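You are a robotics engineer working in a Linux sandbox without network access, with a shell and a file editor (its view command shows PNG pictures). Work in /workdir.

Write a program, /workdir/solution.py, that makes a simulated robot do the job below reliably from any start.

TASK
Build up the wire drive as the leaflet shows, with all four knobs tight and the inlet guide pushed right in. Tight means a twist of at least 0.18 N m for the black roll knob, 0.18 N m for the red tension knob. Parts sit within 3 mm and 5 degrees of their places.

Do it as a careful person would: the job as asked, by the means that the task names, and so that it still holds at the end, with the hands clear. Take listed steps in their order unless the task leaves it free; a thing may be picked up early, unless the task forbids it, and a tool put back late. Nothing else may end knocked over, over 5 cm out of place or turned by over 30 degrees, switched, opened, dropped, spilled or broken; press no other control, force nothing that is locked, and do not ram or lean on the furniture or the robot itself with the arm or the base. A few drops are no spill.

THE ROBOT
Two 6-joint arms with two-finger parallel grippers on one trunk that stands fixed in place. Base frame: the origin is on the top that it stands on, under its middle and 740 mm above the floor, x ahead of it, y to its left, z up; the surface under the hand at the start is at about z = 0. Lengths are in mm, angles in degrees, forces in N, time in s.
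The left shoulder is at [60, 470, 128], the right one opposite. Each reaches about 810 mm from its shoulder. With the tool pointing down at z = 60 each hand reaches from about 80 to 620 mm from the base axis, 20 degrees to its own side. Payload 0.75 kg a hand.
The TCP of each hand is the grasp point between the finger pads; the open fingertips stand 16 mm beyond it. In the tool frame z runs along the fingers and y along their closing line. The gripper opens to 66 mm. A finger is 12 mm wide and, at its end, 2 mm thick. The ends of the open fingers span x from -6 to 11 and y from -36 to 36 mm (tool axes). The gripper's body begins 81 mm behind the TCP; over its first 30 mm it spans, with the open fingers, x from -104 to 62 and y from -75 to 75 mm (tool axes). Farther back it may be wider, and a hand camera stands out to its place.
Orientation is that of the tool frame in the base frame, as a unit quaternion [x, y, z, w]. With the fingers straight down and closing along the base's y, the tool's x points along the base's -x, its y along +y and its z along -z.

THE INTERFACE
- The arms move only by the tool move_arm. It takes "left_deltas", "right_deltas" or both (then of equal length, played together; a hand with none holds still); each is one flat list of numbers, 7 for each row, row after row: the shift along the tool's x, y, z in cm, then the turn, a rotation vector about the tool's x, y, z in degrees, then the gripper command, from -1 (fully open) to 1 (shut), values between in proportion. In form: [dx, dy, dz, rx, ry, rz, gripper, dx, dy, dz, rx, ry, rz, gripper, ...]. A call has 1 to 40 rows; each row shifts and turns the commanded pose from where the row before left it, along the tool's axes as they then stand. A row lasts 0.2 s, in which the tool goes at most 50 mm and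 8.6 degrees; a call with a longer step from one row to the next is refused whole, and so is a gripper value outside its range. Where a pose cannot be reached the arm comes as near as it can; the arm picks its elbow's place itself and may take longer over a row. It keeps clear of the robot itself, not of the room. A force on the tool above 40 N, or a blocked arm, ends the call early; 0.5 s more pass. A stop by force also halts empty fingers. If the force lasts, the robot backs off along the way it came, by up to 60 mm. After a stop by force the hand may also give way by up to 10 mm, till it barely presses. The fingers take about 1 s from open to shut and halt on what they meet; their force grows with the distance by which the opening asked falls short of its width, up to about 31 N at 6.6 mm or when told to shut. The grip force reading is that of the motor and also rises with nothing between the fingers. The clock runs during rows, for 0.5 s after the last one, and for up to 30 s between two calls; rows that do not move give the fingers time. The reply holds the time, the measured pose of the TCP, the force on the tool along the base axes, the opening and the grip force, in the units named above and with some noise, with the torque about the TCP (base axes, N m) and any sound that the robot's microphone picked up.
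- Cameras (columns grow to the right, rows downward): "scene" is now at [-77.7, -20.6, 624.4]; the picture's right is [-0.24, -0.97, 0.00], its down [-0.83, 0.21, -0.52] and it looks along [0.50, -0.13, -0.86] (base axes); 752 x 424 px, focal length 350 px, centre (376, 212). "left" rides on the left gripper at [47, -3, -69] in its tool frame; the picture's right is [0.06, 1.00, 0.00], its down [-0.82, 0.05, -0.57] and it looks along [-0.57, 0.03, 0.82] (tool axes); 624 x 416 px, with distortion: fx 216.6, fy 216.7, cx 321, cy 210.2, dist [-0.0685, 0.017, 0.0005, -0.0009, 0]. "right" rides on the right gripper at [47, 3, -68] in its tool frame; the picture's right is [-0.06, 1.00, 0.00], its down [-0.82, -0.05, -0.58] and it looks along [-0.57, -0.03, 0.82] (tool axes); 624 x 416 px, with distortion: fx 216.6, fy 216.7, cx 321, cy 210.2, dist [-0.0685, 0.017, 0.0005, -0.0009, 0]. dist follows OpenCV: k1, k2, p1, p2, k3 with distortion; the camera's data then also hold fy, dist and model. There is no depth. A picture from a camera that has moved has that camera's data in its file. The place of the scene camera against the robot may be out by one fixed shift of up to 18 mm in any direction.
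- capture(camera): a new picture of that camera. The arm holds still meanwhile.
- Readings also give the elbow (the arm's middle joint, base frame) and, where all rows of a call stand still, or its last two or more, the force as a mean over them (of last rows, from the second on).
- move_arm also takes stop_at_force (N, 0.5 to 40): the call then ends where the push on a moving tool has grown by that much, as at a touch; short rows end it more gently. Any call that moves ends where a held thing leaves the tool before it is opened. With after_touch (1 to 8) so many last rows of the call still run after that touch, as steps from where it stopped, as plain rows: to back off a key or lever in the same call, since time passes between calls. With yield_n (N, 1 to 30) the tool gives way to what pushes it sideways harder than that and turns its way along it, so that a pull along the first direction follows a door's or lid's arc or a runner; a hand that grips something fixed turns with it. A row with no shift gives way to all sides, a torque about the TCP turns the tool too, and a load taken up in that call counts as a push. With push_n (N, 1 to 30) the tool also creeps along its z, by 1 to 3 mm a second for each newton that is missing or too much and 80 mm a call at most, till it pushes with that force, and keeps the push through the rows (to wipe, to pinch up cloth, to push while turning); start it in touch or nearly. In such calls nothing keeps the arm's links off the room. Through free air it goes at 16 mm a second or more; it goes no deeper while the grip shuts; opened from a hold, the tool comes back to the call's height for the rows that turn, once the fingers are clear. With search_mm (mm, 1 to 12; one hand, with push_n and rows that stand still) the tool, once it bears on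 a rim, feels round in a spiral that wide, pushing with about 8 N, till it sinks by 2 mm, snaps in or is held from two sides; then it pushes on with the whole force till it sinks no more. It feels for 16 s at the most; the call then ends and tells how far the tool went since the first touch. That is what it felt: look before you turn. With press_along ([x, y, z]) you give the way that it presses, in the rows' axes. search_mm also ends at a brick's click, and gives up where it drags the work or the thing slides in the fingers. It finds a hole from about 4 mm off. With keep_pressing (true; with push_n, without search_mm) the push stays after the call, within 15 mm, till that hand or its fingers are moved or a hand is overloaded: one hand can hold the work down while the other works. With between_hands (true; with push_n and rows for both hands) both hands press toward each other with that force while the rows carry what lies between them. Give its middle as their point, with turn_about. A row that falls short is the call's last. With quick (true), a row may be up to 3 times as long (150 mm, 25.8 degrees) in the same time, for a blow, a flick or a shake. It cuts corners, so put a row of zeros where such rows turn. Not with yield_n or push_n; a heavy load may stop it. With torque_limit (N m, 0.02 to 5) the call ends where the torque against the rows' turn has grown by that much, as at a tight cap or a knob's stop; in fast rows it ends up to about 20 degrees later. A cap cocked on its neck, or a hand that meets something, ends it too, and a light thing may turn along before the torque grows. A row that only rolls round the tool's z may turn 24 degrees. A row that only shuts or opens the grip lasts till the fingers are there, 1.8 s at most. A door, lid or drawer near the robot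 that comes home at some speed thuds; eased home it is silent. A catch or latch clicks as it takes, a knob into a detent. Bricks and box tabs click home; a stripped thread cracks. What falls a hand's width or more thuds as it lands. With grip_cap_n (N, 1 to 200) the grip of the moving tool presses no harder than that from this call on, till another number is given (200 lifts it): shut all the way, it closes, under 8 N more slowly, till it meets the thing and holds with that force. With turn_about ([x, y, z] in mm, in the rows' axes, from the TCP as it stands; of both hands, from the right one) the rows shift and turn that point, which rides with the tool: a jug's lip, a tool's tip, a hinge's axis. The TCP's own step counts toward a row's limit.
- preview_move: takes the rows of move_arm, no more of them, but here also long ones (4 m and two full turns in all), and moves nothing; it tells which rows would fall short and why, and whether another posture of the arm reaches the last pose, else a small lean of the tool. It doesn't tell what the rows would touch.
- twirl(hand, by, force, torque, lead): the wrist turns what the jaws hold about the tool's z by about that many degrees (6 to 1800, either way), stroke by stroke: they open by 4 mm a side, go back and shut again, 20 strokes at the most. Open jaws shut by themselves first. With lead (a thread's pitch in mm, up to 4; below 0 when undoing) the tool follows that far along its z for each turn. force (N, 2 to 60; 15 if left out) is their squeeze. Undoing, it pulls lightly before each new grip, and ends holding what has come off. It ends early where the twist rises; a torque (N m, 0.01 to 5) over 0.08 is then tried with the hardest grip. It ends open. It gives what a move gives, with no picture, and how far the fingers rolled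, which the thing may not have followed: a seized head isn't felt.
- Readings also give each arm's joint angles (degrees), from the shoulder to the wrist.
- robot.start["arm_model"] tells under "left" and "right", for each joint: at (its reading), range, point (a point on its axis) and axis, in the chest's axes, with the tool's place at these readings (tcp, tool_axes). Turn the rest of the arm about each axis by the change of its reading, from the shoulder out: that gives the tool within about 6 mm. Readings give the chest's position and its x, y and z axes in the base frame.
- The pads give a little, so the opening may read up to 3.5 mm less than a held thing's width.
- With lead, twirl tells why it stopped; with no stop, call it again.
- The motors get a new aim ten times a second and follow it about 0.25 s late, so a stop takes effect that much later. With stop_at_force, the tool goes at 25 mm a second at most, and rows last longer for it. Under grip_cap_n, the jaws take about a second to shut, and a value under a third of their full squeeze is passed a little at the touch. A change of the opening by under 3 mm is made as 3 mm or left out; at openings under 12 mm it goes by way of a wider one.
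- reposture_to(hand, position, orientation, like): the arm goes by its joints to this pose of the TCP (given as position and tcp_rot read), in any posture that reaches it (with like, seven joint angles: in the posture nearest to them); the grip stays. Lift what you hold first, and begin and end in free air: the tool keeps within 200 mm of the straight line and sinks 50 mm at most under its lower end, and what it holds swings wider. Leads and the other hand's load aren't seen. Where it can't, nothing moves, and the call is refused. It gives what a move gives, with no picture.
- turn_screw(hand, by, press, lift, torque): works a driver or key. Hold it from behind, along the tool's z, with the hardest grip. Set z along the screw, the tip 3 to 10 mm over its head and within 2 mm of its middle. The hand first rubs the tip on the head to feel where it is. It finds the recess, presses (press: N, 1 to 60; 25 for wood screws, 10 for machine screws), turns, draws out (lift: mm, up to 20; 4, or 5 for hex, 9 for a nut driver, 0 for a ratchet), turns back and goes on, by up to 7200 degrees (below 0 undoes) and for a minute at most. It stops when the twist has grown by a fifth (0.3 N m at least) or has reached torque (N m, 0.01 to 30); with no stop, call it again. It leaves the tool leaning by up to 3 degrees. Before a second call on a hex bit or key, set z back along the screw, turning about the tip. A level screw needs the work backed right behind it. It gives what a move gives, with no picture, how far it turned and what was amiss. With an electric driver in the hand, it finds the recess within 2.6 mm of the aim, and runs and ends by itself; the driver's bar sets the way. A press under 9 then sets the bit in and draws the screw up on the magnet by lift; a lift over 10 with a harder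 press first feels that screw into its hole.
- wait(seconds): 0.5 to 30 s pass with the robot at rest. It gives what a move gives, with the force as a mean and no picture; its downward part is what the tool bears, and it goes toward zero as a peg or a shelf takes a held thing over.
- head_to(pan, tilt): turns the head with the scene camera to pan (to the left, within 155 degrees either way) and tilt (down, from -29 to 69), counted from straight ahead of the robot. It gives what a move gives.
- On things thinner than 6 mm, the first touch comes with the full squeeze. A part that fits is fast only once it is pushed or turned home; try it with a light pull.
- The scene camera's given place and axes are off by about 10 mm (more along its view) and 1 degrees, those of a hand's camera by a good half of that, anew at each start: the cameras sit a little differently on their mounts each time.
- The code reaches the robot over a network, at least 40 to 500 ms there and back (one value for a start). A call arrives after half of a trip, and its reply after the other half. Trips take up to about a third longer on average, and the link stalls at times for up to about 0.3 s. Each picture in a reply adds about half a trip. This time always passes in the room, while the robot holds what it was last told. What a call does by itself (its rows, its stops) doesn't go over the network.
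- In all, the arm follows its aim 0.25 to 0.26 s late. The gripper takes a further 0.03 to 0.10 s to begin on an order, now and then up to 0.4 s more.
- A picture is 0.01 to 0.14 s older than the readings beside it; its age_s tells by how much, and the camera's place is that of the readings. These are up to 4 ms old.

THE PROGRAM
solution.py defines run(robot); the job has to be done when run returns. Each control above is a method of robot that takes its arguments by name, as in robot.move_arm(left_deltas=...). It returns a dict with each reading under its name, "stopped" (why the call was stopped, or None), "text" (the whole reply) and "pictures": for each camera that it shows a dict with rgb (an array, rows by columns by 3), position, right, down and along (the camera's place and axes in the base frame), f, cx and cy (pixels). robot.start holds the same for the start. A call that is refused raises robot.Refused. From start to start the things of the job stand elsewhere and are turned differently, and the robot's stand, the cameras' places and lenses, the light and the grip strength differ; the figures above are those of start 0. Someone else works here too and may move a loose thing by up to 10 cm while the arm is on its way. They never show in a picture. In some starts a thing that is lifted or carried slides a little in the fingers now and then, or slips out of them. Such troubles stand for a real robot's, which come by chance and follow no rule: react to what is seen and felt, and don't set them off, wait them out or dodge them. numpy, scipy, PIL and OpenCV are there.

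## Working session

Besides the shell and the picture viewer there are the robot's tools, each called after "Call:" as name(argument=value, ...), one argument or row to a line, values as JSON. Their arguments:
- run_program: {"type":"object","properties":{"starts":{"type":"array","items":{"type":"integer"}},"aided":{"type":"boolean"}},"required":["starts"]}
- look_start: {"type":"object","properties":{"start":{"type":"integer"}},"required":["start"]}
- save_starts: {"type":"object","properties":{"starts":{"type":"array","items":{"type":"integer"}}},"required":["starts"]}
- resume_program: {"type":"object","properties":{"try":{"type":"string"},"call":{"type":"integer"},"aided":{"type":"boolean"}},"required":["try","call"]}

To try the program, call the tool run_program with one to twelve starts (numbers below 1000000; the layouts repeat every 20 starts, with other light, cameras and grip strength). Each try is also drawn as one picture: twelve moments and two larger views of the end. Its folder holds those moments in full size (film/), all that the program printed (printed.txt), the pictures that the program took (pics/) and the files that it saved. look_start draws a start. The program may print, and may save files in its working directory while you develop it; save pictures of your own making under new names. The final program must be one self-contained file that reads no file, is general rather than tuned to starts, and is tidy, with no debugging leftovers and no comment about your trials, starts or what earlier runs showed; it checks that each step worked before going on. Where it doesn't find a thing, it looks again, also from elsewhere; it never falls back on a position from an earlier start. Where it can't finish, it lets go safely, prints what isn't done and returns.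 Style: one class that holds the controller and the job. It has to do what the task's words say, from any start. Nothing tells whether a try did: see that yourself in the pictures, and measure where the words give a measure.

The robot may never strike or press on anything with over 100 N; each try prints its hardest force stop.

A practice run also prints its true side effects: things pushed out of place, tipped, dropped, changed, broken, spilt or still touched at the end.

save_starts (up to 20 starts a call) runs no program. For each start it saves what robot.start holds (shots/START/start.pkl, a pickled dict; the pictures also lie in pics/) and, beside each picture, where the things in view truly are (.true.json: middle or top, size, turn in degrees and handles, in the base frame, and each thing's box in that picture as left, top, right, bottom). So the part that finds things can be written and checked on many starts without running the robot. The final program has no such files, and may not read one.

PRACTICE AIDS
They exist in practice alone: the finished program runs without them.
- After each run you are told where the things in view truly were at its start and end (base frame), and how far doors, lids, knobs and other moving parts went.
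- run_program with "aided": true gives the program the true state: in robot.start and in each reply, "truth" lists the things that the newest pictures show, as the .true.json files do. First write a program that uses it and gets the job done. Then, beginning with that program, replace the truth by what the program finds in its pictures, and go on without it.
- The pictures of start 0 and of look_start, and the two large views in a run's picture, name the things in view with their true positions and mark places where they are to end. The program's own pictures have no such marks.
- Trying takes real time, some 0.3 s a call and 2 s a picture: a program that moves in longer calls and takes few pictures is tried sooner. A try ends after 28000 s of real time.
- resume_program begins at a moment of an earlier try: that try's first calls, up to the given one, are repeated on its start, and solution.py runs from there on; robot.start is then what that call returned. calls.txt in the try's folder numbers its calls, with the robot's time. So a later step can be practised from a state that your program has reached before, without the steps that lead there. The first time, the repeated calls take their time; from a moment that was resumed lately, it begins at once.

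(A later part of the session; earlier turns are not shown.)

```bash
cd /workdir/src; cat c_vision.py; cat a_geo.py
```

```text
# ---------------------------------------------------------------- pictures


def project(view, points):
    """Pixels of points given in the camera's frame."""
    depth = np.maximum(points[..., 2], 1)
    x, y = np.clip(points[..., 0] / depth, -2.2, 2.2), np.clip(points[..., 1] / depth, -2.2, 2.2)
    k1, k2, p1, p2, _ = view.get('dist', np.zeros(5))
    r = x * x + y * y
    bulge = 1 + k1 * r + k2 * r * r
    u = x * bulge + 2 * p1 * x * y + p2 * (r + 2 * x * x)
    v = y * bulge + p1 * (r + 2 * y * y) + 2 * p2 * x * y
    return np.stack([view['f'] * u + view['cx'], view.get('fy', view['f']) * v + view['cy']], -1)


def lookup(image, pixels, outside=0):
    """The image's values at the nearest pixels."""
    u, v = np.round(pixels[..., 0]).astype(int), np.round(pixels[..., 1]).astype(int)
    inside = (u >= 3) & (u < image.shape[1] - 3) & (v >= 3) & (v < image.shape[0] - 3)
    values = image[v * inside, u * inside]
    values[~inside] = outside
    return values


def finger_mask(view, mount, width):
    """True where the fingers may fill the picture of their hand's camera."""
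    mask = np.zeros(view['rgb'].shape[:2], np.uint8)
    corners = np.array(FINGER_OUTLINE) + [0, width / 2, 0]
    outline = np.linspace(corners, np.roll(corners, -1, 0), 6, axis=1).reshape(-1, 3)
    for sign in (1, -1):
        pixels = project(view, apply(inv(mount), outline * [1, sign, 1]))
        cv2.fillPoly(mask, [np.round(pixels).astype(np.int32)], 1)
    return cv2.dilate(mask, cv2.getStructuringElement(cv2.MORPH_ELLIPSE, (7, 7))) > 0


def finger_edges(width):
    rows = [marks_along(a, b, out, out, step=1.5, trim=0) for a, b, out in FINGER_EDGES]
    rows = np.vstack(rows)[:, :10]
    rows[:, 1] += width / 2
    rows[:, 9] = 1
    return np.vstack([rows, rows * [1, -1, 1, 1, -1, 1, 1, -1, 1, 1]])


def edge_channels(rgb):
    image = cv2.GaussianBlur(rgb.astype(np.float32), (0, 0), 0.6)
    r, g, b = image.transpose(2, 0, 1)
    return np.dstack([image.mean(2), 1.5 * (r - b), 1.5 * (g - (r + b) / 2)])


def visible_edges(view, shape, pose, screens=()):
    """The shape's edges that the view can show; pose takes the shape to the camera's frame."""
    eye = inv(pose)[:3, 3]
    rows = np.vstack([solid_edges(solid, eye) for solid in shape])
    points = apply(pose, rows[:, :3])
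    rows = rows[(points[:, 2] > 20) & lookup(view['free'], project(view, points))]
    for solid in shape:
        rows = rows[ray_entry(solid, eye, rows[:, :3], -solid['slack']) >= 1]
    for solid in screens:
        rows = rows[ray_entry(solid, eye, rows[:, :3], 1.5) >= 1]
    return rows


def find_edges(image, pixels, normals, reach, falling):
    """Offsets along the normals to the best edge within reach, and its strength (0 for none)."""
    steps = np.arange(-reach - 1.5, reach + 1.6, 0.5)
    profile = 0
    for aside in (-1, 0, 1):
        start = pixels + aside * normals[:, ::-1] * [-1, 1]
        grid = (start[:, None] + normals[:, None] * steps[:, None]).astype(np.float32)
        samples = cv2.remap(image, grid, None, cv2.INTER_CUBIC, borderMode=cv2.BORDER_REPLICATE)
        profile = profile + samples.reshape(len(pixels), len(steps), -1) / 3
    slope = (profile[:, :-3] - profile[:, 3:]) / 1.5
    slope = np.maximum(slope[..., 0], 0) if falling else np.linalg.norm(slope, axis=2)
    places = steps[2:-3] + 0.25
    left, middle, right = slope[:, :-2], slope[:, 1:-1], slope[:, 2:]
    peak = (middle > left) & (middle >= right) & (middle > 4)
    score = peak * middle ** 0.7 * np.exp(-0.5 * (places / (0.6 * reach)) ** 2)
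    best = np.arange(len(pixels)), score.argmax(1)
    fine = 0.25 * (left - right)[best] / np.minimum((left - 2 * middle + right)[best], -1e-6)
    return (places[best[1]] + fine) * peak[best], middle[best] * peak[best]


def fit_edges(view, edges_at, prior, covariance, coarse=(), fine=(4, 2.5, 2, 2), likeness=None, start=None):
    """Moves a shape from its prior pose (camera frame) till its edges lie on those of the picture.

    The coarse passes look for the outline only, where the likeness image falls. Returns the pose, its
    covariance and the share of the edges that the picture bears out.
    """
    pose = prior if start is None else start
    stiffness = np.linalg.inv(covariance)
    information, share = stiffness, 0.0
    for number, reach in enumerate((*coarse, *fine)):
        rough = number < len(coarse)
        rows = edges_at(pose)
        if rough:
            rows = rows[rows[:, 6:9].any(1)]
        if len(rows) < 8:
            return prior, covariance, 0.0
        points = rows[:, :3]
        pixels = project(view, apply(pose, points))
        along = unit(project(view, apply(pose, points + 0.1 * rows[:, 3:6])) - pixels)
        normals = along[:, ::-1] * [-1, 1]
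        outward = project(view, apply(pose, points + 0.1 * rows[:, 6:9])) - pixels
        normals[(normals * outward).sum(1) < 0] *= -1
        offsets, strength = find_edges(likeness if rough else view['edges'], pixels, normals, reach, rough)
        found = pixels + normals * offsets[:, None]
        for step in range(5):
            errors = [((project(view, apply(pose @ twist(d), points)) - found) * normals).sum(1)
                      for d in np.eye(7, 6, -1) * 0.01]
            error, slopes = errors[0], (np.array(errors[1:]) - errors[0]).T / 0.01
            scale = max(0.6, 0.5 * reach / (step + 1))
            weights = rows[:, 9] * np.minimum(strength / 12, 1) / (1.5 * scale * (1 + (error / scale) ** 2)) ** 2
            information = slopes.T @ (slopes * weights[:, None]) + stiffness
            pull = slopes.T @ (weights * error) + stiffness @ untwist(inv(prior) @ pose)
            pose = pose @ twist(-np.linalg.solve(information, pull))
        share = np.average((strength > 0) & (abs(error) < 0.8), weights=rows[:, 9])
    return pose, np.linalg.inv(information), share


# Warmth, greenness and lightness of each material against the table's wood: the means, then the spreads.
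# Walls look warmer and darker than tops, because the table lights them.
MATERIALS = {'wood': (0, 0, -0.1, 0.1, 0.035, 0.5), 'white': (-0.47, -0.04, 0.52, 0.14, 0.06, 0.2),
             'light': (-0.5, -0.03, 0.12, 0.14, 0.06, 0.3), 'steel': (-0.48, -0.04, -0.12, 0.15, 0.06, 0.42),
             'black': (-0.42, -0.04, -1.05, 0.17, 0.06, 0.28), 'blue': (-1.4, -0.1, -0.45, 0.29, 0.08, 0.45),
             'red': (0.78, -0.55, -0.5, 0.3, 0.13, 0.4), 'brass': (0.2, 0.14, -0.3, 0.17, 0.055, 0.45)}
MATERIALS.update({name + ' wall': np.add(values, (0.16, 0.02, -0.3, 0.02, 0, 0.04))
                  for name, values in MATERIALS.items() if name != 'wood'})


def tones(rgb):
    r, g, b = np.log(cv2.GaussianBlur(rgb.astype(np.float32), (0, 0), 0.7) + 6).transpose(2, 0, 1)
    return np.dstack([r - b, g - (r + b) / 2, (r + g + b) / 3])


def level_grid(step, height=0):
    """Points of a level plane over the table, in rows along y."""
    return np.mgrid[-60:760:step, -570:570:step, height:height + 1].transpose(1, 2, 3, 0)[:, :, 0]


def seen_at(view, image, points):
    return lookup(image, project(view, apply(inv(view['pose']), points)))


def wood_tone(view):
    """The colour of the table in this picture."""
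    points = level_grid(6)[25:90, 40:-40]
    seen = seen_at(view, tones(view['rgb']), points)[seen_at(view, view['free'], points)]
    return np.median(seen[abs(seen[:, 0] - np.percentile(seen[:, 0], 75)) < 0.15], axis=0)


def likenesses(rgb, wood):
    """For each material, an image (0 to 1) of how much more each pixel is like it than like the wood."""
    tone = (tones(rgb) - wood).astype(np.float32)
    odds = {name: np.exp(-0.5 * np.square((tone - np.float32(m[:3])) / np.float32(m[3:])).sum(2))
            for name, m in MATERIALS.items()}
    return {name: odd / (odd + (name != 'wood') * odds['wood'] + 0.05) for name, odd in odds.items()}


def find_patch(view, material, height, inner, outer):
    """The pose of a level rectangle of that material with wood round it, and how well it matches."""
    grid = level_grid(2, height)
    votes = seen_at(view, (view['like'][material] - view['like']['wood']) * view['free'], grid)
    votes = cv2.copyMakeBorder(votes, *[120] * 4, cv2.BORDER_CONSTANT)
    best = np.eye(4), 0.0
    for yaw in range(-30, 31, 2):
        pattern = np.zeros((241, 241), np.float32)
        for (x0, x1, y), value in ((outer, -1), (inner, 1)):
            corners = apply(turn('z', yaw), [(x0, -y, 0), (x1, -y, 0), (x1, y, 0), (x0, y, 0)])
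            cv2.fillPoly(pattern, [np.round(120 + corners[:, 1::-1] / 2).astype(np.int32)], value)
        _, score, _, (j, i) = cv2.minMaxLoc(cv2.matchTemplate(votes, pattern, cv2.TM_CCORR) / abs(pattern).sum())
        if score > best[1]:
            best = shift(*grid[i, j, :2]) @ turn('z', yaw), score
    return best


def find_drive(view):
    return find_patch(view, 'steel', 50, (-65, 70, 100), (-85, 90, 120))


def find_leaflet(view):
    return find_patch(view, 'white wall', 0, (0, 30, 215), (-25, 20, 235))


def covered(view, shape):
    """True where the shape lies in the picture, with a little to spare."""
    rows, columns = view['free'].shape
    pixels = np.mgrid[1.5:columns:4, 1.5:rows:4].T
    matrix = np.array([[view['f'], 0, view['cx']], [0, view.get('fy', view['f']), view['cy']], [0, 0, 1]])
    rays = cv2.undistortPoints(pixels.reshape(-1, 1, 2), matrix, np.array(view.get('dist', np.zeros(5)), float))
    points = apply(view['pose'], np.c_[rays[:, 0], np.ones(len(rays))] * 1000)
    hit = np.any([ray_entry(solid, view['pose'][:3, 3], points, 3) < 1 for solid in shape], axis=0)
    return cv2.resize(np.float32(hit).reshape(pixels.shape[:2]), (columns, rows)) > 0.3


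def template(shape, eye):
    """Points on the shape as the eye sees it, by material; those listed as wood lie just round it."""
    corners = hull(shape)
    centre = (corners.min(0) + corners.max(0)) / 2
    size = np.linalg.norm(corners - centre, axis=1).max() + 8
    aims = centre + np.mgrid[-1:1:30j, -1:1:30j].reshape(2, -1).T @ np.linalg.svd([centre - eye])[2][1:] * size
    depths = np.array([[ray_entry(solid, eye, aims, grow) for solid in shape] for grow in (0, 1.5, 6)])
    inner, near, outer = depths.min(1)
    points = eye + (aims - eye) * np.minimum(np.where(np.isinf(inner), outer, inner), 9)[:, None]
    groups = [('wood', np.isfinite(outer) & np.isinf(near))]
    for solid, depth in zip(shape, depths[0]):
        hit = np.isfinite(depth) & (depth == inner)
        for x, y, radius in solid['holes']:
            hit &= np.hypot(*(apply(inv(solid['at']), points)[:, :2] - (x, y)).T) > radius + 1
        top = points[:, 2] > hull([solid])[:, 2].max() - 1.5
        groups += [(solid['colour'], hit & top), (solid['colour'] + ' wall', hit & ~top)]
    return [(material, points[chosen]) for material, chosen in groups if chosen.any()]


def match(view, shape, moves):
    """How well (0 to 1) the colours bear out the shape after each of those shifts."""
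    back = inv(view['pose'])
    found, seen, counts = np.zeros((3, 2, len(moves)))
    for material, points in template(shape, view['pose'][:3, 3]):
        pixels = project(view, apply(back, points + moves[:, None]))
        clear, ring = lookup(view['clear'], pixels), int(material == 'wood')
        found[ring] += (lookup(view['like'][material], pixels) * clear).sum(1)
        seen[ring] += clear.sum(1)
        counts[ring] += len(points)
    return np.prod((found + 0.6 * (counts - seen)) / np.maximum(counts, 1), axis=0) * (seen[0] > 0.45 * counts[0])


def best_match(view, kind, pose, reach, turns):
    """The pose near the given one, shifted along the table and turned, that best matches the colours."""
    score = 0.0
    for size, angles in ((reach, turns), (4.5, (0, -10, 10)), (1.5, (0, -4, 4))):
        moves = np.mgrid[-1:1:7j, -1:1:7j, 0:1].reshape(3, -1).T * size
        centre = shift(*hull(placed(SHAPES[kind], pose)).mean(0))
        poses = [centre @ turn('z', angle) @ inv(centre) @ pose for angle in angles[:len(turns)]]
        scores = np.array([match(view, placed(SHAPES[kind], p), moves) for p in poses])
        i, j = np.unravel_index(scores.argmax(), scores.shape)
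        pose, score = shift(*moves[j]) @ poses[i], scores[i, j]
        if score < 0.25:
            break
    return pose, score


def find_parts(view, kinds):
    """The kind, pose and score of each part of those kinds that stands on the table in this picture."""
    found, eye = [], view['pose'][:3, 3]
    for kind in kinds:
        corners = hull(SHAPES[kind])
        centre = corners.mean(0)
        grid = level_grid(3, centre[2])
        like = sum(view['like'][colour] for colour in {solid['colour'] for solid in SHAPES[kind]})
        like = seen_at(view, np.minimum(like, 1) * view['clear'], grid)
        size = np.sqrt(np.prod(np.ptp(corners, axis=0)[:2])) / 3
        blobs = cv2.GaussianBlur(like, (0, 0), 0.3 * size) - cv2.GaussianBlur(like, (0, 0), 0.9 * size)
        peaks = (blobs == cv2.dilate(blobs, np.ones((9, 9)))) & (blobs > 0.18)
        for x, y, _ in grid[peaks & (np.linalg.norm(grid - eye, axis=2) < 2.5 * eye[2])]:
            for first in range(0, PERIOD[kind] or 1, 180):
                turns = range(first, min(first + 180, PERIOD[kind]), 20) or [0]
                found.append((kind, *best_match(view, kind, shift(x - centre[0], y - centre[1]), 12, turns)))
    return [part for part in found if part[2] > 0.4]


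"""Builds up the wire drive in the order of its leaflet.

Lengths are in mm and angles in degrees. A pose is a 4 x 4 matrix.
"""
import cv2
import numpy as np
from scipy.spatial.transform import Rotation

# ---------------------------------------------------------------- poses


def twist(d):
    """The pose of a shift (first three numbers) and a rotation vector (last three)."""
    pose = np.eye(4)
    pose[:3, :3] = cv2.Rodrigues(np.radians(np.asarray(d[3:], float)))[0]
    pose[:3, 3] = d[:3]
    return pose


def untwist(pose):
    return np.r_[pose[:3, 3], Rotation.from_matrix(pose[:3, :3]).as_rotvec(degrees=True)]


def shift(x=0.0, y=0.0, z=0.0):
    pose = np.eye(4)
    pose[:3, 3] = x, y, z
    return pose


def turn(axis, angle):
    i, j = {'x': (1, 2), 'y': (2, 0), 'z': (0, 1)}[axis]
    pose = np.eye(4)
    pose[i, i] = pose[j, j] = np.cos(np.radians(angle))
    pose[j, i] = np.sin(np.radians(angle))
    pose[i, j] = -pose[j, i]
    return pose


def inv(pose):
    return np.linalg.inv(pose)


def apply(pose, points):
    return np.asarray(points, float) @ pose[:3, :3].T + pose[:3, 3]


def unit(v):
    return v / (np.linalg.norm(v, axis=-1, keepdims=True) + 1e-12)


def wrap(angle, period=360):
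    return (angle + period / 2) % period - period / 2


def yaw_of(pose):
    return np.degrees(np.arctan2(pose[1, 0] - pose[0, 1], pose[0, 0] + pose[1, 1]))


def tilt_of(pose):
    return np.degrees(np.arccos(np.clip(pose[2, 2], -1, 1)))


def spread(*deviations):
    return np.diag(np.square(np.array(deviations, float)))


def spread_at(covariance, pose):
    """The same doubt, told in a frame that has that pose in the first."""
    slopes = np.transpose([untwist(inv(pose) @ twist(d) @ pose) / 0.01 for d in np.eye(6) * 0.01])
    return slopes @ covariance @ slopes.T


def levelled(pose):
    return shift(*pose[:3, 3]) @ turn('z', yaw_of(pose))


def apart(a, b):
    return np.linalg.norm(a[:3, 3] - b[:3, 3])


def askew(a, b):
    return np.degrees(np.arccos(np.clip(((a[:3, :3] * b[:3, :3]).sum() - 1) / 2, -1, 1)))


# ---------------------------------------------------------------- the arms

SIDE = {'left': -1, 'right': 1}
UPPER_ARM, FOREARM, HAND_LENGTH, ELBOW_BEND = 305.9, 300.0, 199.7, 11.31
JOINT_LOW = np.array([-175, -104, 2, -175, -105, -175.0])
JOINT_HIGH = np.array([79, 70, 152, 175, 126, 175.0])  # Beyond these the arm meets its own base.
DOWN = turn('y', 180)
OTHER = {'left': 'right', 'right': 'left'}
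CAMERA_MOUNT = {'left': twist([47.3, -2.9, -67.8, -28.075, -26.413, 83.595]),
                'right': twist([46.95, 2.5, -68.2, -26.872, -28.505, 90.184])}


def shoulder(hand):
    return np.array([60, -470 * SIDE[hand], 128.0])


def forward(hand, q):
    """The tool's pose at the joint angles q."""
    s = SIDE[hand]
    return (shift(*shoulder(hand)) @ turn('z', s * q[0]) @ turn('y', q[1] + ELBOW_BEND)
            @ shift(z=UPPER_ARM) @ turn('y', q[2] - 90 - ELBOW_BEND) @ shift(FOREARM)
            @ turn('x', s * q[3]) @ turn('y', q[4]) @ turn('x', s * q[5])
            @ shift(HAND_LENGTH) @ turn('y', 90))


def joints(hand, pose):
    """The joint angles, elbow up, for a pose of the tool; None if it is too far away."""
    s = SIDE[hand]
    wrist = pose[:3, 3] - pose[:3, 2] * HAND_LENGTH - shoulder(hand)
    d = np.linalg.norm(wrist)
    if not 60 < d < UPPER_ARM + FOREARM - 0.2:
        return None
    waist = np.degrees(np.arctan2(wrist[1], wrist[0]))
    lift = np.degrees(np.arccos((UPPER_ARM ** 2 + d * d - FOREARM ** 2) / (2 * UPPER_ARM * d)))
    inner = np.degrees(np.arccos((UPPER_ARM ** 2 + FOREARM ** 2 - d * d) / (2 * UPPER_ARM * FOREARM)))
    q1 = 90 - np.degrees(np.arcsin(wrist[2] / d)) - lift - ELBOW_BEND
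    q2 = 180 - inner + ELBOW_BEND
    m = (turn('z', waist) @ turn('y', q1 + q2 - 90)).T @ pose @ turn('y', -90)
    q3, q4, q5 = np.degrees([np.arctan2(m[1, 0], -m[2, 0]), np.arccos(np.clip(m[0, 0], -1, 1)),
                             np.arctan2(m[0, 1], m[0, 2])])
    return np.array([s * waist, q1, q2, s * q3, q4, s * q5])


def motor_aim(hand, q, lag):
    """The commanded pose at which the joints rest at q; lag (-1 to 1) is their place within friction."""
    reach = np.hypot(*(forward(hand, q)[:2, 3] - shoulder(hand)[:2]))
    friction = np.array([0.1, 0.15 + 0.0013 * reach, 0.38, 0.2, 0.25, 0.18])
    sag = np.array([0, friction[1] + 0.2, 0.45, 0, 0, 0])
    return forward(hand, q - sag - lag * friction)


# ---------------------------------------------------------------- shapes
#
# A shape is a list of convex solids. Each solid carries marks: points on its edges, by which it is
# found in a picture. A mark is a row of: point (3), direction (3), the normals of the two faces
# that meet there (3 + 3), the edge's rounding, and its weight as an outline and as a crease.


def marks_along(a, b, n1, n2, rounding=0.0, weights=(1, 0.5), step=2.5, trim=1.5):
    a, b = np.array(a, float), np.array(b, float)
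    length = np.linalg.norm(b - a) - 2 * trim
    count = max(1, int(length / step))
    points = a + np.outer(trim + length * (np.arange(count) + 0.5) / count, unit(b - a))
    return np.c_[points, np.tile(np.r_[unit(b - a), n1, n2, rounding, weights], (count, 1))]


def marks_around(radius, z, face, side, rounding=0.0, weights=(1, 0.5), centre=(0, 0)):
    """Marks on a circle where a face (+1 up, -1 down) meets a wall (side 1) or just ends (side 0)."""
    count = max(12, int(radius * 3.5))
    angle = np.arange(count) * 2 * np.pi / count
    out = np.c_[np.cos(angle), np.sin(angle), 0 * angle]
    up = np.tile([0, 0, face], (count, 1))
    points = out * (radius - rounding) + [*centre, z - face * rounding]
    return np.c_[points, np.cross([0, 0, 1], out), up, out if side else up,
                 np.tile([rounding, *weights], (count, 1))]


def prism(outline, z0, z1, colour, at=np.eye(4), rounding=0.0, weights=(1, 0.5), holes=(), step=2.5):
    """An upright prism on an anticlockwise outline, with holes (x, y, radius) in its top."""
    outline = np.array(outline, float)
    along = unit(np.roll(outline, -1, 0) - outline)
    normals = np.c_[along[:, 1], -along[:, 0], 0 * along[:, 0]]
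    before = np.roll(normals, 1, 0)
    corners = np.c_[outline, 0 * along[:, 0]]
    core = corners - rounding * (normals + before) / (1 + (normals * before).sum(1))[:, None]
    low, high = core + [0, 0, z0 + rounding], core + [0, 0, z1 - rounding]
    marks = [marks_around(r, z1, 1, 0, weights=(0, 1), centre=(x, y)) for x, y, r in holes]
    for i, normal in enumerate(normals):
        j = (i + 1) % len(normals)
        marks += [marks_along(low[i], high[i], before[i], normal, rounding, weights, step),
                  marks_along(high[i], high[j], [0, 0, 1], normal, rounding, weights, step),
                  marks_along(low[i], low[j], [0, 0, -1], normal, rounding, weights, step)]
    rim = np.linspace(corners, np.roll(corners, -1, 0), 4, endpoint=False).reshape(-1, 3)
    return dict(at=at, colour=colour, marks=np.vstack(marks), z=(z0, z1), corners=corners, rim=rim, holes=holes,
                normals=normals, offsets=(normals * corners).sum(1), slack=0.3 + 0.35 * rounding,
                size=np.hypot(np.hypot(*outline.T).max(), max(-z0, z1)))


def box(x, y, z, colour, **options):
    return prism([(x[0], y[0]), (x[1], y[0]), (x[1], y[1]), (x[0], y[1])], *z, colour, **options)


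def rod(radius, z0, z1, colour, at=np.eye(4), show='side top foot', rounding=0.0, holes=(), weight=1.0):
    """An upright cylinder; show names the edges that are sharp enough to be looked for."""
    marks = [np.zeros((0, 15))] + [marks_around(r, z1, 1, 0, weights=(0, 1)) for r in holes]
    if 'top' in show:
        marks.append(marks_around(radius, z1, 1, 1, rounding, (weight, weight / 2)))
    if 'foot' in show:
        marks.append(marks_around(radius, z0, -1, 1, rounding, (weight, 0)))
    rim = np.array([turn('z', angle)[:3, 0] * radius for angle in range(0, 360, 30)])
    return dict(at=at, colour=colour, marks=np.vstack(marks), z=(z0, z1), radius=radius, rim=rim,
                holes=[(0, 0, r) for r in holes], side=weight * ('side' in show), slack=0.3 + 0.35 * rounding,
                size=np.hypot(radius, max(-z0, z1)))


def placed(shape, pose):
    return [dict(solid, at=pose @ solid['at']) for solid in shape]


def hull(shape):
    """Points on the upper and lower rims of the shape's solids."""
    return np.vstack([apply(solid['at'], solid['rim'] + [0, 0, z]) for solid in shape for z in solid['z']])


def solid_edges(solid, eye):
    """Points, directions, outward normals (zero on creases) and weights of the edges facing the eye."""
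    eye = apply(inv(solid['at']), eye)
    m = solid['marks']
    a, b = (((eye - m[:, :3]) * m[:, i:i + 3]).sum(1, keepdims=True) for i in (6, 9))
    crease = (a > 0) & (b > 0)
    normals = unit(np.where(crease, m[:, 6:9] + m[:, 9:12], abs(b) * m[:, 6:9] + abs(a) * m[:, 9:12]))
    weights = np.where(crease, m[:, 14:], m[:, 13:14] * ((a > 0) | (b > 0)))
    rows = [np.c_[m[:, :3] + m[:, 12:13] * normals, m[:, 3:6], normals * ~crease, weights]]
    if solid.get('side') and np.hypot(*eye[:2]) > 1.2 * solid['radius']:
        z = np.arange(solid['z'][0] + 1.5, solid['z'][1] - 1, 2)
        for sign in (-1, 1):
            angle = np.arctan2(eye[1], eye[0]) + sign * np.arccos(solid['radius'] / np.hypot(*eye[:2]))
            out = np.array([np.cos(angle), np.sin(angle), 0])
            rows.append(np.c_[out * solid['radius'] + np.outer(z, [0, 0, 1]),
                              np.tile(np.r_[0, 0, 1, out, solid['side']], (len(z), 1))])
    rows = np.vstack(rows)
    rows = rows[rows[:, 9] > 0]
    axes = solid['at'][:3, :3].T
    return np.c_[apply(solid['at'], rows[:, :3]), rows[:, 3:6] @ axes, rows[:, 6:9] @ axes, rows[:, 9]]


def ray_entry(solid, eye, points, grow=0.0):
    """Where the rays from the eye (0) to the points (1) enter the solid; inf where they miss it."""
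    back = inv(solid['at'])
    eye = apply(back, eye)
    rays = apply(back, points) - eye + 1e-9
    ends = (np.array(solid['z']) + [-grow, grow] - eye[2]) / rays[:, 2:]
    enter, leave = ends.min(1), ends.max(1)
    if 'radius' in solid:
        a, b = (rays[:, :2] ** 2).sum(1), rays[:, :2] @ eye[:2]
        root = np.sqrt(np.maximum(b * b - a * (eye[:2] @ eye[:2] - (solid['radius'] + grow) ** 2), 0))
        enter, leave = np.maximum(enter, (-b - root) / a), np.minimum(leave, (-b + root) / a)
    else:
        rate = rays @ solid['normals'].T
        cuts = (solid['offsets'] + grow - solid['normals'] @ eye) / rate
        enter = np.maximum(enter, np.where(rate < 0, cuts, -np.inf).max(1))
        leave = np.minimum(leave, np.where(rate > 0, cuts, np.inf).min(1))
    return np.where((enter < leave) & (leave > 0), enter, np.inf)


def gap_to(shape, points):
    """The distance of each point from the shape, below zero inside it."""
    gaps = np.full(len(points), np.inf)
    for solid in shape:
        p = apply(inv(solid['at']), points)
        if 'radius' in solid:
            across = np.hypot(p[:, 0], p[:, 1]) - solid['radius']
        else:
            across = (p @ solid['normals'].T - solid['offsets']).max(1)
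        along = np.maximum(solid['z'][0] - p[:, 2], p[:, 2] - solid['z'][1])
        outside = np.hypot(np.maximum(across, 0), np.maximum(along, 0))
        gaps = np.minimum(gaps, outside + np.minimum(np.maximum(across, along), 0))
    return gaps
```

```bash
cd /workdir/src; ls -d /workdir/*/ /workdir/tries/* 2>/dev/null | tail -20; cat pr.sh; W=220 ./pr.sh 026_start148 | tail -90; cat /tmp/right.txt
```

```text
/workdir/__pycache__/
/workdir/dev/
/workdir/pics/
/workdir/runs/
/workdir/shots/
/workdir/src/
/workdir/start0/
/workdir/v/
#!/bin/bash
sed 's/ *$//; s/ stops so far.*//' /workdir/runs/$1/printed.txt | grep -v '^    \[c[0-9]* t=[0-9]*\]$' | cut -c1-${W:-300}
  #59 held black knob leaning by 180 share 0.81 [-0.07  0.01  0.33 -0.07  0.03 -0.08] w 28.1
  #59 set down [157.3  -12.71  13.16  70.23 -53.7   86.43] [1.0, 0.0, 1.9]
  #60 loose []
[('red knob leaning by 139', array([ 266., -319.]), 0.8), ('red knob leaning by 90', array([ 298., -100.]), 0.48), ('black knob leaning by 180', array([ 341., -132.]), 0.46), ('black knob leaning by 90', array([460., 539
TRUE [('black', [162.0, -30.0, 15.0], 90, -166.0), ('red t', [266.0, -324.0, 18.0], 139, -92.0), ('black', [340.0, -136.0, 10.0], 180, 94.0), ('red t', [300.0, -107.0, 14.0], 90, 9.0)]
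plan right black knob leaning by 180 cost 1.4 tilt 33 45 [ 338.84 -141.12   16.61] [161.49 -25.57  19.51] 16s
  #61 loose [('black knob leaning by 180', array([ 338.97, -130.44,   -0.52]), 0, 0.7)]
  #61 at grasp [ 0.84  0.55 -0.76 -0.13  0.2  -0.17]
  #62 held black knob leaning by 180 share 0.74 [ 0.11  0.04 -0.05  0.04  0.1   0.13] w 28.3
    [c331 t=680] row 9 (right hand): the force on the tool changed by as much as was asked; the commanded pose now lies on the row's line, as far along as the tool got
    [c332 t=683] row 16 (right hand): the force on the tool changed by as much as was asked; the commanded pose now lies on the row's line, as far along as the tool got
  #62 set down [156.93   0.08  36.9   71.97 -56.74  85.58] [-0.6, 0.2, 1.2]
  #63 loose [('black knob leaning by 180', array([144.42,   4.25,  -0.53]), 106, 0.59)]
[('red knob leaning by 139', array([ 266., -319.]), 0.8), ('black knob leaning by 180', array([144.,   4.]), 0.59), ('red knob leaning by 90', array([ 298., -100.]), 0.48), ('black knob leaning by 90', array([460., 539.]
TRUE [('black', [163.0, -33.0, 15.0], 90, -166.0), ('red t', [266.0, -324.0, 18.0], 139, -92.0), ('black', [145.0, -1.0, 10.0], 180, -29.0), ('red t', [300.0, -107.0, 14.0], 90, 9.0)]
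plan right black knob leaning by 180 cost 0.1 tilt 33 45 [149.07  -3.55  16.3 ] [161.49 -25.57  19.51] 17s
  #64 loose [('black knob leaning by 180', array([143.73,   5.23,  -0.26]), 0, 0.78)]
  #64 at grasp [ 1.06 -0.52 -0.53  0.33 -0.03 -0.29]
  #65 held black knob leaning by 180 share 0.84 [ 0.97 -0.01 -0.87  0.02  0.06  0.02] w 28.8
    [c356 t=753] row 18 (right hand): the force on the tool changed by as much as was asked; the commanded pose now lies on the row's line, as far along as the tool got
  #65 set down [157.2  -13.48  12.24  69.75 -53.64  86.84] [1.5, 1.1, 2.3]
  #66 loose [('black knob leaning by 180', array([155.09, -11.84,  -0.4 ]), 105, 0.57)]
[('red knob leaning by 139', array([ 266., -319.]), 0.8), ('black knob leaning by 180', array([155., -12.]), 0.57), ('red knob leaning by 90', array([ 298., -100.]), 0.48), ('black knob leaning by 90', array([460., 539.]
TRUE [('black', [163.0, -30.0, 16.0], 106, -163.0), ('red t', [266.0, -324.0, 18.0], 139, -92.0), ('black', [162.0, -16.0, 42.0], 106, 171.0), ('red t', [300.0, -107.0, 14.0], 90, 9.0)]
plan right black knob leaning by 180 cost 0.3 tilt 45 33 [156.61 -17.41  19.11] [200.   -89.08  16.83] 17s
  #67 loose [('black knob leaning by 180', array([154.12,  -9.29,  -1.02]), 105, 0.5)]
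  #67 at grasp [ 0.67 -0.52 -0.14 -0.37 -0.11  0.09]
  #68 held black knob leaning by 180 share 0.61 [-0.14 -0.16  0.41  0.    0.04  0.23] w 28.6
  #68 set down [201.02 -70.28  13.66  60.62 -60.72  74.51] [1.2, 0.9, 2.4]
  #69 loose [('black knob leaning by 90', array([203.67, -85.72,  -0.  ]), 89, 0.65)]
[('red knob leaning by 139', array([ 266., -319.]), 0.8), ('black knob leaning by 180', array([181., -53.]), 0.77), ('black knob leaning by 90', array([204., -86.]), 0.65), ('red knob leaning by 90', array([ 298., -100.]
TRUE [('black', [182.0, -59.0, 10.0], 180, 149.0), ('red t', [266.0, -324.0, 18.0], 139, -92.0), ('black', [205.0, -92.0, 15.0], 90, -2.0), ('red t', [300.0, -107.0, 14.0], 90, 9.0)]
plan right black knob leaning by 180 cost 0.3 tilt 33 45 [185.94 -61.07  16.62] [ 334.43 -161.49   19.51] 21s
  #70 loose [('black knob leaning by 180', array([180.75, -52.42,  -0.35]), 0, 0.77)]
  #70 at grasp [ 0.37  0.11 -0.4   0.07 -0.04 -0.17]
  #71 held black knob leaning by 180 share 0.79 [ 0.25  0.09 -0.09 -0.03 -0.    0.1 ] w 28.8
  #71 set down [ 348.79 -156.93   13.05   10.49  -77.82   12.55] [0.3, -0.3, 2.3]
  #72 loose [('black knob leaning by 90', array([ 335.74, -161.85,   -0.65]), 15, 0.45)]
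[('red knob leaning by 139', array([ 266., -319.]), 0.8), ('black knob leaning by 90', array([204., -84.]), 0.8), ('red knob leaning by 90', array([ 298., -100.]), 0.48), ('black knob leaning by 90', array([ 336., -162.]
TRUE [('black', [336.0, -168.0, 15.0], 90, -76.0), ('red t', [266.0, -324.0, 18.0], 139, -92.0), ('black', [205.0, -92.0, 15.0], 90, -2.0), ('red t', [300.0, -107.0, 14.0], 90, 9.0)]
plan left black knob leaning by 90 cost 1.6 tilt 42 40 [455.8  542.41  25.04] [224.99 128.64  21.06] 22s
  #73 loose []
[('red knob leaning by 139', array([ 266., -319.]), 0.8), ('black knob leaning by 90', array([204., -84.]), 0.8), ('red knob leaning by 90', array([ 298., -100.]), 0.48), ('black knob leaning by 90', array([ 336., -162.]
TRUE [('black', [336.0, -168.0, 15.0], 90, -76.0), ('red t', [266.0, -324.0, 18.0], 139, -92.0), ('black', [205.0, -92.0, 15.0], 90, -2.0), ('red t', [300.0, -107.0, 14.0], 90, 9.0)]
plan right red knob leaning by 139 cost 4.9 tilt 37 45 [ 266.87 -329.92   24.02] [141.49  14.43  27.98] 20s
  #74 loose [('red knob leaning by 139', array([ 265.11, -317.9 ,   -0.74]), -94, 0.7)]
  #74 at grasp [-0.91 -0.2   0.06  0.03  0.03  0.17]
  #75 held red knob leaning by 139 share 0.75 [-1.22  0.14  1.07 -0.11 -0.26  0.18] w 25.4
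  #75 set down [134.68  37.86  13.38  70.96 -53.27  85.92] [0.8, -1.2, 5.6]
  #76 loose [('red knob leaning by 90', array([134.64,  31.99,  -0.29]), 103, 0.43)]
[('black knob leaning by 90', array([204., -84.]), 0.8), ('red knob leaning by 90', array([ 298., -100.]), 0.48), ('black knob leaning by 90', array([ 336., -162.]), 0.45), ('red knob leaning by 90', array([135.,  32.]),
TRUE [('black', [336.0, -168.0, 15.0], 90, -76.0), ('red t', [136.0, 25.0, 13.0], 90, -167.0), ('black', [205.0, -92.0, 15.0], 90, -2.0), ('red t', [300.0, -107.0, 14.0], 90, 9.0)]
plan right black knob leaning by 90 cost 5.0 tilt 8 8 [203.75 -82.6   25.15] [ 201.89 -141.89   26.26] 14s
  #77 loose [('black knob leaning by 90', array([204.19, -84.28,  -1.27]), 85, 0.73)]
  #77 at grasp [-0.61 -0.67 -2.45  0.62 -0.11 -0.25]
  #78 held black knob leaning by 90 share 0.69 [-0.03  0.07  0.22 -0.08  0.21 -0.08] w 28.6
  #78 set down [ 199.92 -140.77   -1.55    0.55    0.08  -44.77] [0.3, 0.4, 2.6]
  #79 loose [('black knob leaning by 90', array([ 203.28, -136.63,   -0.97]), -45, 0.78)]
[('black knob leaning by 90', array([ 203., -137.]), 0.78), ('red knob leaning by 90', array([ 298., -100.]), 0.48), ('black knob leaning by 90', array([ 336., -162.]), 0.45), ('red knob leaning by 90', array([135.,  32.
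TRUE [('black', [336.0, -168.0, 15.0], 90, -76.0), ('red t', [136.0, 25.0, 13.0], 90, -167.0), ('black', [204.0, -142.0, 15.0], 90, -135.0), ('red t', [300.0, -107.0, 14.0], 90, 9.0)]
plan right black knob leaning by 90 cost 0.0 tilt 35 45 [ 210.25 -143.68   20.9 ] [161.49 -45.57  24.91] 14s
  #80 loose [('black knob leaning by 90', array([ 203.25, -136.98,    0.4 ]), -45, 0.73)]
  #80 at grasp [ 0.17  0.62  0.76 -0.04  0.29  0.17]
  #81 held black knob leaning by 90 share 0.51 [ 0.17  0.07 -0.46 -0.05  0.08  0.05] w 28.1
  #81 set down [155.21 -28.97   9.19  70.69 -53.75  86.7 ] [-1.0, -2.5, 5.4]
  #82 loose [('black knob', array([160.01, -43.63,  -0.36]), 0, 0.5)]
[('black knob', array([160., -44.]), 0.5), ('red knob leaning by 90', array([ 298., -100.]), 0.48), ('black knob leaning by 90', array([ 336., -162.]), 0.45), ('red knob leaning by 90', array([135.,  32.]), 0.43)]
TRUE [('black', [336.0, -168.0, 15.0], 90, -76.0), ('red t', [136.0, 25.0, 13.0], 90, -167.0), ('black', [161.0, -48.0, 10.0], 0, 60.0), ('red t', [300.0, -107.0, 14.0], 90, 9.0)]
plan right black knob leaning by 90 cost 7.7 tilt 41 38 [ 346.13 -161.4    20.24] [217.78 -83.85  25.54] 10s
  #83 loose [('black knob leaning by 90', array([ 334.6 , -162.7 ,   -0.18]), 15, 0.66)]
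[('black knob leaning by 90', array([ 335., -163.]), 0.66), ('black knob', array([160., -44.]), 0.5), ('red knob leaning by 90', array([ 298., -100.]), 0.48), ('red knob leaning by 90', array([135.,  32.]), 0.43)]
TRUE [('black', [336.0, -168.0, 15.0], 90, -76.0), ('red t', [136.0, 25.0, 13.0], 90, -167.0), ('black', [161.0, -48.0, 10.0], 0, 60.0), ('red t', [300.0, -107.0, 14.0], 90, 9.0)]
plan right black knob leaning by 90 cost 10.6 tilt 4 8 [ 338.18 -162.09   25.88] [ 222.68 -200.     26.26] 11s
  #84 loose [('black knob leaning by 90', array([ 336.34, -162.25,   -1.79]), 17, 0.84)]
  #84 at grasp [-1.92 -1.8   0.49 -0.07 -0.2   0.49]
  #85 held black knob leaning by 90 share 0.74 [-0.04 -0.08  0.1   0.05  0.3  -0.05] w 28.8
  #85 set down [ 225.27 -201.15   -0.38    0.28   -0.07   -0.98] [0.1, -0.8, 2.2]
  #86 loose [('black knob leaning by 90', array([ 224.43, -196.16,   -1.21]), 0, 0.79)]
[('black knob leaning by 90', array([ 224., -196.]), 0.79), ('black knob', array([160., -44.]), 0.5), ('red knob leaning by 90', array([ 298., -100.]), 0.48), ('red knob leaning by 90', array([135.,  32.]), 0.43)]
TRUE [('black', [224.0, -202.0, 15.0], 90, -91.0), ('red t', [136.0, 25.0, 13.0], 90, -167.0), ('black', [161.0, -48.0, 10.0], 0, 60.0), ('red t', [300.0, -107.0, 14.0], 90, 9.0)]
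plan right black knob leaning by 90 cost 0.0 tilt 35 45 [ 234.32 -196.25   20.67] [ 334.43 -161.49   24.91] 9s
  #87 loose [('black knob leaning by 90', array([ 224.47, -195.92,   -2.23]), -1, 0.81)]
  #87 at grasp [ 1.   -0.24 -0.29  0.05  0.1   0.07]
  #88 held black knob leaning by 90 share 0.65 [-0.44 -0.06  1.03  0.12 -0.16 -0.28] w 28.1
  #88 set down [ 355.72 -156.9     7.83    9.68  -77.36   12.69] [-0.7, -0.6, 2.2]
  #89 loose [('black knob', array([ 334.52, -163.1 ,   -0.64]), 0, 0.69)]
[('black knob', array([ 335., -163.]), 0.69), ('black knob', array([160., -46.]), 0.6), ('red knob leaning by 90', array([ 298., -100.]), 0.48), ('red knob leaning by 90', array([135.,  32.]), 0.43)]
TRUE [('black', [338.0, -169.0, 10.0], 0, -31.0), ('red t', [136.0, 25.0, 13.0], 90, -167.0), ('black', [161.0, -48.0, 10.0], 0, 60.0), ('red t', [300.0, -107.0, 14.0], 90, 9.0)]
no plan
END
b.tried=[]; b.troubled={'black knob','red knob'}; b.loose=[]; b.survey(True)
def tell(): print([(p['kind'],p['pose'][:2,3].round(),round(p['score'],2)) for p in b.loose if UPRIGHT[p['kind']] in b.troubled]); print('TRUE',[(t['name'][:5],t['centre'],t.get('tilt'),t['yaw']) for t in b.things('knob')])
for k in range(14):
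    tell(); t0=time.time()
    fallen=[p for p in b.loose if p['kind']!=UPRIGHT[p['kind']]]
    if not fallen: break
    plan=b.first_allowed([q for p in fallen for q in b.rightings(p)])
    if not plan: print('no plan'); break
    print('plan',plan['hand'],plan['part']['kind'],'cost %.1f'%plan['cost'],'tilt %.0f %.0f'%(tilt_of(plan['take']@DOWN),tilt_of(plan['put']@DOWN)),plan['take'][:3,3],plan['put'][:3,3],'%.0fs'%(time.time()-t0))
    try:
        if b.take(plan): b.set_down(plan['hand'],plan['put'])
    except RuntimeError as e: print('SETBACK',e); b.empty_hands()
    if b.missing(): b.survey()
b.snap(0)
```

```bash
cd /workdir/src; cat du.py; cat res.py rx.py; cat t14.py; ls /workdir/runs | tail -30
```

```text
import sys,pickle,json,glob; sys.path.insert(0,'/workdir/src'); sys.path.append('/workdir/dev')
exec(''.join(open('/workdir/src/'+f).read() for f in ('a_geo.py','b_models.py','c_vision.py','d_ctrl.py','e_job.py')))
from mont import mont
np.set_printoptions(precision=2, suppress=True, linewidth=200, legacy='1.25')
def load(run):
    L=pickle.load(open(f'/workdir/runs/{run}/log.pkl','rb'))
    for e in L:
        if e['kind']=='pic' and 'png' in e['view']: e['view']['rgb']=cv2.imdecode(np.frombuffer(e['view'].pop('png'),np.uint8),1)
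    return L
def picd(run): return {e['no']:e for e in load(run) if e['kind']=='pic'}
def show(run,nos,cols=3,w=624,crop=None):
    P=picd(run); ims=[]
    for n in nos:
        im=bgr(P[n]); im=im if P[n]['h']=='scene' else im[::-1,::-1]
        if crop and P[n]['h']!='scene': im=im[crop[1]:crop[3],crop[0]:crop[2]]
        h=int(w*(crop[3]-crop[1])/(crop[2]-crop[0])) if crop else w*2//3
        im=cv2.resize((255*(im/255.)**.8).astype(np.uint8),(w,h),interpolation=cv2.INTER_CUBIC); cv2.putText(im,'#%d'%n,(4,20),0,.7,(0,255,255),2); ims.append(im)
    while len(ims)%cols: ims.append(ims[0]*0)
    cv2.imwrite('/workdir/v/a.png',np.vstack([np.hstack(ims[i:i+cols]) for i in range(0,len(ims),cols)]))
def builder(run,label):
    import zlib
    e=[e for e in load(run) if e['kind']=='snap' and e['label']==label][-1]
    class R: start=e['r']
    b=WireDriveBuilder(R); b.__dict__.update(pickle.loads(zlib.decompress(e['data']))); return b
def pics(run,tag=None): return [e for e in load(run) if e['kind']=='pic' and (tag is None or e.get('tag')==tag)]
def bgr(e): return np.ascontiguousarray((e['view'] if 'view' in e else e)['rgb'][...,::-1])
def rd(r,h):
    M=shift(*r[h+'_position']); M[:3,:3]=Rotation.from_quat(r[h+'_tcp_rot']).as_matrix(); return M
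def mkview(e):
    v=dict(e['view']); v['edges']=edge_channels(v['rgb']); h=e['h']
    v['free']=~finger_mask(v,e['mount'],e['r'][h+'_width']) if h in SIDE else np.ones(v['rgb'].shape[:2],bool); return v
def draw(v,items,centre=None,half=60,sc=3.5,gam=.7):
    im=cv2.resize((255*(v['rgb'][...,::-1]/255.)**gam).astype(np.uint8),None,fx=sc,fy=sc,interpolation=cv2.INTER_CUBIC)
    for pts,col in items:
        for p in project(v,pts): cv2.circle(im,tuple(np.round(((p+.5)*sc-.5)*16).astype(int)),18,col,-1,cv2.LINE_AA,4)
    if centre is not None:
        u=project(v,centre); im=cv2.getRectSubPix(im,(int(2*half*sc),)*2,tuple(map(float,u*sc)))
    return np.ascontiguousarray(im[::-1,::-1])
def joint(build,par,free,views,Ms,priors,S,schedule,prior=2.0):
    """refine model parameters and poses; the edges' motion per parameter is found by nearest marks"""
    from scipy.spatial import cKDTree
    par=dict(par); p0=dict(par); Si=np.linalg.inv(S)
    for rng in schedule:
        shape=build(par); n=len(free); N=n+6*len(Ms); obs=[]
        alt=[build(dict(par,**{k:par[k]+0.004})) for k in free]
        for v,M in zip(views,Ms):
            rows=visible_edges(v,shape,M); eye=inv(M)[:3,3]; P=rows[:,:3]; dX=[]
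            for a in alt:
                Q=np.vstack([solid_edges(s,eye) for s in a])[:,:3]; d,i=cKDTree(Q).query(P); dX.append((Q[i]-P)/0.004*(d<0.02)[:,None])
            px=project(v,apply(M,P)); al=unit(project(v,apply(M,P+.1*rows[:,3:6]))-px); nr=al[:,::-1]*[-1,1]
            off,g=find_edges(v['edges'],px,nr,rng,False); obs.append((P,np.array(dX),px+nr*off[:,None],nr,rows[:,9]*np.minimum(g/12,1)))
        dp=np.zeros(n)
        for it in range(4):
            H=np.zeros((N,N)); g=np.zeros(N); R=[]
            for j,(v,(P,dX,uv,nr,w0)) in enumerate(zip(views,obs)):
                M=Ms[j]; X=P+np.tensordot(dp,dX,1); f=lambda M,X:((project(v,apply(M,X))-uv)*nr).sum(1); r=f(M,X); R.append(r[w0>0])
                J=np.array([(f(M,X+.01*d)-r)/.01 for d in dX]+[(f(M@twist(d),X)-r)/.01 for d in np.eye(6)*.01]).T
                s=max(.5,rng*.45); w=w0/(1+(r/s)**2)/(1.5*s)**2; ix=np.r_[np.arange(n),n+6*j+np.arange(6)]
                H[np.ix_(ix,ix)]+=J.T@(J*w[:,None]); g[ix]+=J.T@(w*r); ix=ix[n:]; H[np.ix_(ix,ix)]+=Si; g[ix]+=Si@untwist(inv(priors[j])@M)
            H[np.arange(n),np.arange(n)]+=1/prior**2; g[:n]+=(dp+[par[k]-p0[k] for k in free])/prior**2
            d=-np.linalg.solve(H,g); dp+=d[:n]
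            for j in range(len(Ms)): Ms[j]=Ms[j]@twist(d[n+6*j:n+6*j+6])
        for k,x in zip(free,dp): par[k]+=x
    R=np.concatenate(R); print('inl',(np.abs(R)<0.7).mean().round(3),'med',np.median(np.abs(R)).round(3),{k:round(float(v),2) for k,v in par.items()})
    return par,Ms
KIND={'centre guide':('centre guide',90,(0,0)),'drive gear':('gear',0,(0,0)),'blue feed roll':('feed roll',0,(0,0)),'black roll knob':('black knob',0,(0,0)),'red tension knob':('red knob',0,(0,0)),'pressure arm':('pressure arm',90,(15,0)),'inlet guide':('inlet guide',-90,(0,5.5))}
def truepose(t): k,y,o=KIND[t['name']]; return k,shift(*t['centre'][:2])@turn('z',t['yaw']+y)@shift(*o)
def rays(v,px):
    K=np.array([[v['f'],0,v['cx']],[0,v.get('fy',v['f']),v['cy']],[0,0,1]]); u=cv2.undistortPoints(np.asarray(px,float)[:,None],K,np.array(v.get('dist',np.zeros(5)),float))[:,0]; return np.c_[u,np.ones(len(u))]
def shot(s,cam):
    from scipy.optimize import least_squares
    d=pickle.load(open(f'/workdir/shots/{s}/start.pkl','rb')); v=dict(d['pictures'][cam]); C=shift(*v['position']); C[:3,:3]=Rotation.from_matrix(np.transpose([v['right'],v['down'],v['along']])).as_matrix()
    th=[t for t in json.load(open(f'/workdir/shots/{s}/pics/000_{cam}.true.json'))['things'] if t['name'] in KIND and 'box' in t]; H,W=v['rgb'].shape[:2]
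    th=[t for t in th if t['box'][0]>3 and t['box'][1]>3 and t['box'][2]<W-3 and t['box'][3]<H-3]; v['nominal']=C
    if len(th)<4: return None,None
    pts=[np.vstack([apply(truepose(t)[1]@so['at'],so['marks'][:,:3]) for so in SHAPES[truepose(t)[0]]]) for t in th]
    def res(y):
        A=inv(C@twist(y)); r=[]
        for t,p in zip(th,pts): u=project(v,apply(A,p)); r+=list((u.min(0)+u.max(0))/2-(np.add(t['box'][:2],t['box'][2:])/2-.5))
        return np.r_[r,y/([15]*3+[3]*3)]
    r=least_squares(res,np.zeros(6),loss='soft_l1'); v['pose']=C@twist(r.x); v['edges']=edge_channels(v['rgb'])
    v['free']=np.ones((H,W),bool) if cam=='scene' else ~finger_mask(v,CAMERA_MOUNT[cam]@shift(z=5),62); v['res']=np.median(abs(r.fun[:-6]))
    return v,th
def trace(run,a,b,hand):
    L=load(run); st=None
    for e in L:
        if e['kind']=='pic':
            st=e['state']
            if a<=locals().get('n',0)<=b: print('   pic',e['no'])
        if 'n' in e: n=e['n']
        if 'n' in e and a<=n<=b and 'r' in e:
            class R: start=e['r']
            B=WireDriveBuilder(R); B.state=st; T=inv(B.drive())@B.tool(hand); k=e['args']; d=np.reshape(k.get(hand+'_deltas',[0]*7),(-1,7))
            print(n,'rows',len(d),'sum',d[:,:6].sum(0)*[10,10,10,1,1,1],{x:y for x,y in k.items() if 'deltas' not in x and x!='press_along'},'->',T[:3,3],'tilt %.1f roll %.0f'%(tilt_of(T@DOWN),B.roll(hand)),'w',e['r'][hand+'_width'],'F',e['r'][hand+'_wrist_force'],(e['r']['stopped'] or '')[11:70])
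def scatter(series,xl,yl,title='',size=(310,250)):
    im=np.full((size[1],size[0],3),255,np.uint8); f=lambda x,y:(int((x-xl[0])/(xl[1]-xl[0])*size[0]),int((yl[1]-y)/(yl[1]-yl[0])*size[1]))
    cv2.line(im,f(xl[0],0),f(xl[1],0),(190,)*3); cv2.line(im,f(0,yl[0]),f(0,yl[1]),(190,)*3)
    for (X,Y),c in zip(series,[(0,0,255),(255,0,0),(0,150,0),(0,0,0),(200,0,200)]):
        for x,y in zip(X,Y): cv2.circle(im,f(np.clip(x,-1e4,1e4),np.clip(y,-1e4,1e4)),1,c,-1)
    cv2.putText(im,'%s x%.2g..%.2g y%.2g..%.2g'%(title,*xl,*yl),(3,12),0,.4,(0,0,0)); cv2.rectangle(im,(0,0),(size[0]-1,size[1]-1),(0,0,0)); return im
def grid(ims,cols): cv2.imwrite('/workdir/v/a.png',np.vstack([np.hstack(ims[i:i+cols]) for i in range(0,len(ims),cols)]))
def jac(h,q):
    T=forward(h,q); J=[]
    for d in np.eye(6)*1e-3:
        U=forward(h,q+d); J.append(np.r_[(U-T)[:3,3]/1000, Rotation.from_matrix(U[:3,:3]@T[:3,:3].T).as_rotvec()]/np.radians(1e-3))
    return np.array(J)
def tr(run,p0,p1,hand=None):
    L=load(run); n=[i for i,e in enumerate(L) if e['kind']=='pic' and e['no'] in (p0,p1)]; hand=hand or L[n[0]]['h']
    a=[e['n'] for e in L[n[0]:n[1]] if 'n' in e]; trace(run,a[0],a[-1],hand)
import sys,pickle,base64,os
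run,label=sys.argv[1],int(sys.argv[2]); body=sys.argv[3] if len(sys.argv)>3 else 'b.carry_on(); b.withdraw()'
e=[e for e in pickle.load(open(f'/workdir/runs/{run}/log.pkl','rb')) if e['kind']=='snap' and e['label']==label][-1]
open('/workdir/src/er.py','w').write("def experiment(b):\n    b.restore(%r, %d)\n    %s\n"%(base64.b64encode(e['data']).decode(),e['call'],body))
os.system('/workdir/src/mk.sh er.py'); print('resume',run,'call',e['call'])
import sys,pickle,base64,os
# rx.py RUN LABEL CALL file : experiment body from file, builder state from the snap
run,label,call=sys.argv[1],int(sys.argv[2]),int(sys.argv[3]); body=open(sys.argv[4]).read()
L=pickle.load(open(f'/workdir/runs/{run}/log.pkl','rb'))
e=[e for e in L if e['kind']=='snap' and e['label']==label][-1]
open('/workdir/src/er.py','w').write("def experiment(b):\n    b.restore(%r, %d)\n%s\n"%(base64.b64encode(e['data']).decode(),call,''.join('    '+l+'\n' for l in body.split('\n'))))
os.system('/workdir/src/mk.sh er.py')
from du import *
import os
S=[]
runs=[r for r in sorted(os.listdir('/workdir/runs')) if r.startswith(('019','017','021'))]
for ri,run in enumerate(runs):
    L=pickle.load(open(f'/workdir/runs/{run}/log.pkl','rb'))
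    C={h:None for h in SIDE}; prev=None; chain=0
    for e in L:
        if 'r' not in e or 'n' not in e: continue
        k=e['args']; r=e['r']
        if e['kind']=='reposture_to':
            h=k['hand']; M=shift(*k['position']); M[:3,:3]=Rotation.from_quat(k['orientation']).as_matrix(); C[h]=M; chain+=1
        elif e['kind']=='move_arm':
            h='left' if 'left_deltas' in k else 'right'
            d=np.reshape(k[h+'_deltas'],(-1,7))
            if r['stopped'] or 'push_n' in k or 'yield_n' in k: C[h]=None
            elif C[h] is not None:
                qs=[joints(h,C[h])]
                for row in d: C[h]=C[h]@twist(row[:6]*[10,10,10,1,1,1]); qs.append(joints(h,C[h]))
                q=joints(h,rd(r,h)); q0=joints(h,rd(prev,h))
                if q is not None and q0 is not None and all(x is not None for x in qs):
                    S.append(dict(run=ri,h=h,n=e['n'],chain=chain,qs=np.array(qs),q=q,q0=q0,jr=np.delete(r[h+'_joint angles'],2),jr0=np.delete(prev[h+'_joint angles'],2),F=np.r_[r[h+'_wrist_force'],r[h+'_moment']],grip=d[-1,6],w=r[h+'_width'],z=rd(r,h)[2,3],hold=int((~d[:,:6].any(1)).sum()),dt=r['time_s']-prev['time_s'],opt=[x for x in k if 'deltas' not in x]))
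        prev=r
pickle.dump((runs,S),open('/tmp/S.pkl','wb')); print(len(S))
019_start119
020_start105
021_start122
021_start123
021_start124
021_start126
021_start127
021_start128
021_start129
021_start131
021_start132
021_start136
021_start137
021_start138
022_start140
022_start141
022_start142
022_start143
022_start144
022_start145
022_start146
022_start147
022_start148
022_start149
022_start150
022_start151
023_start141
024_start141
025_start148
026_start148
```

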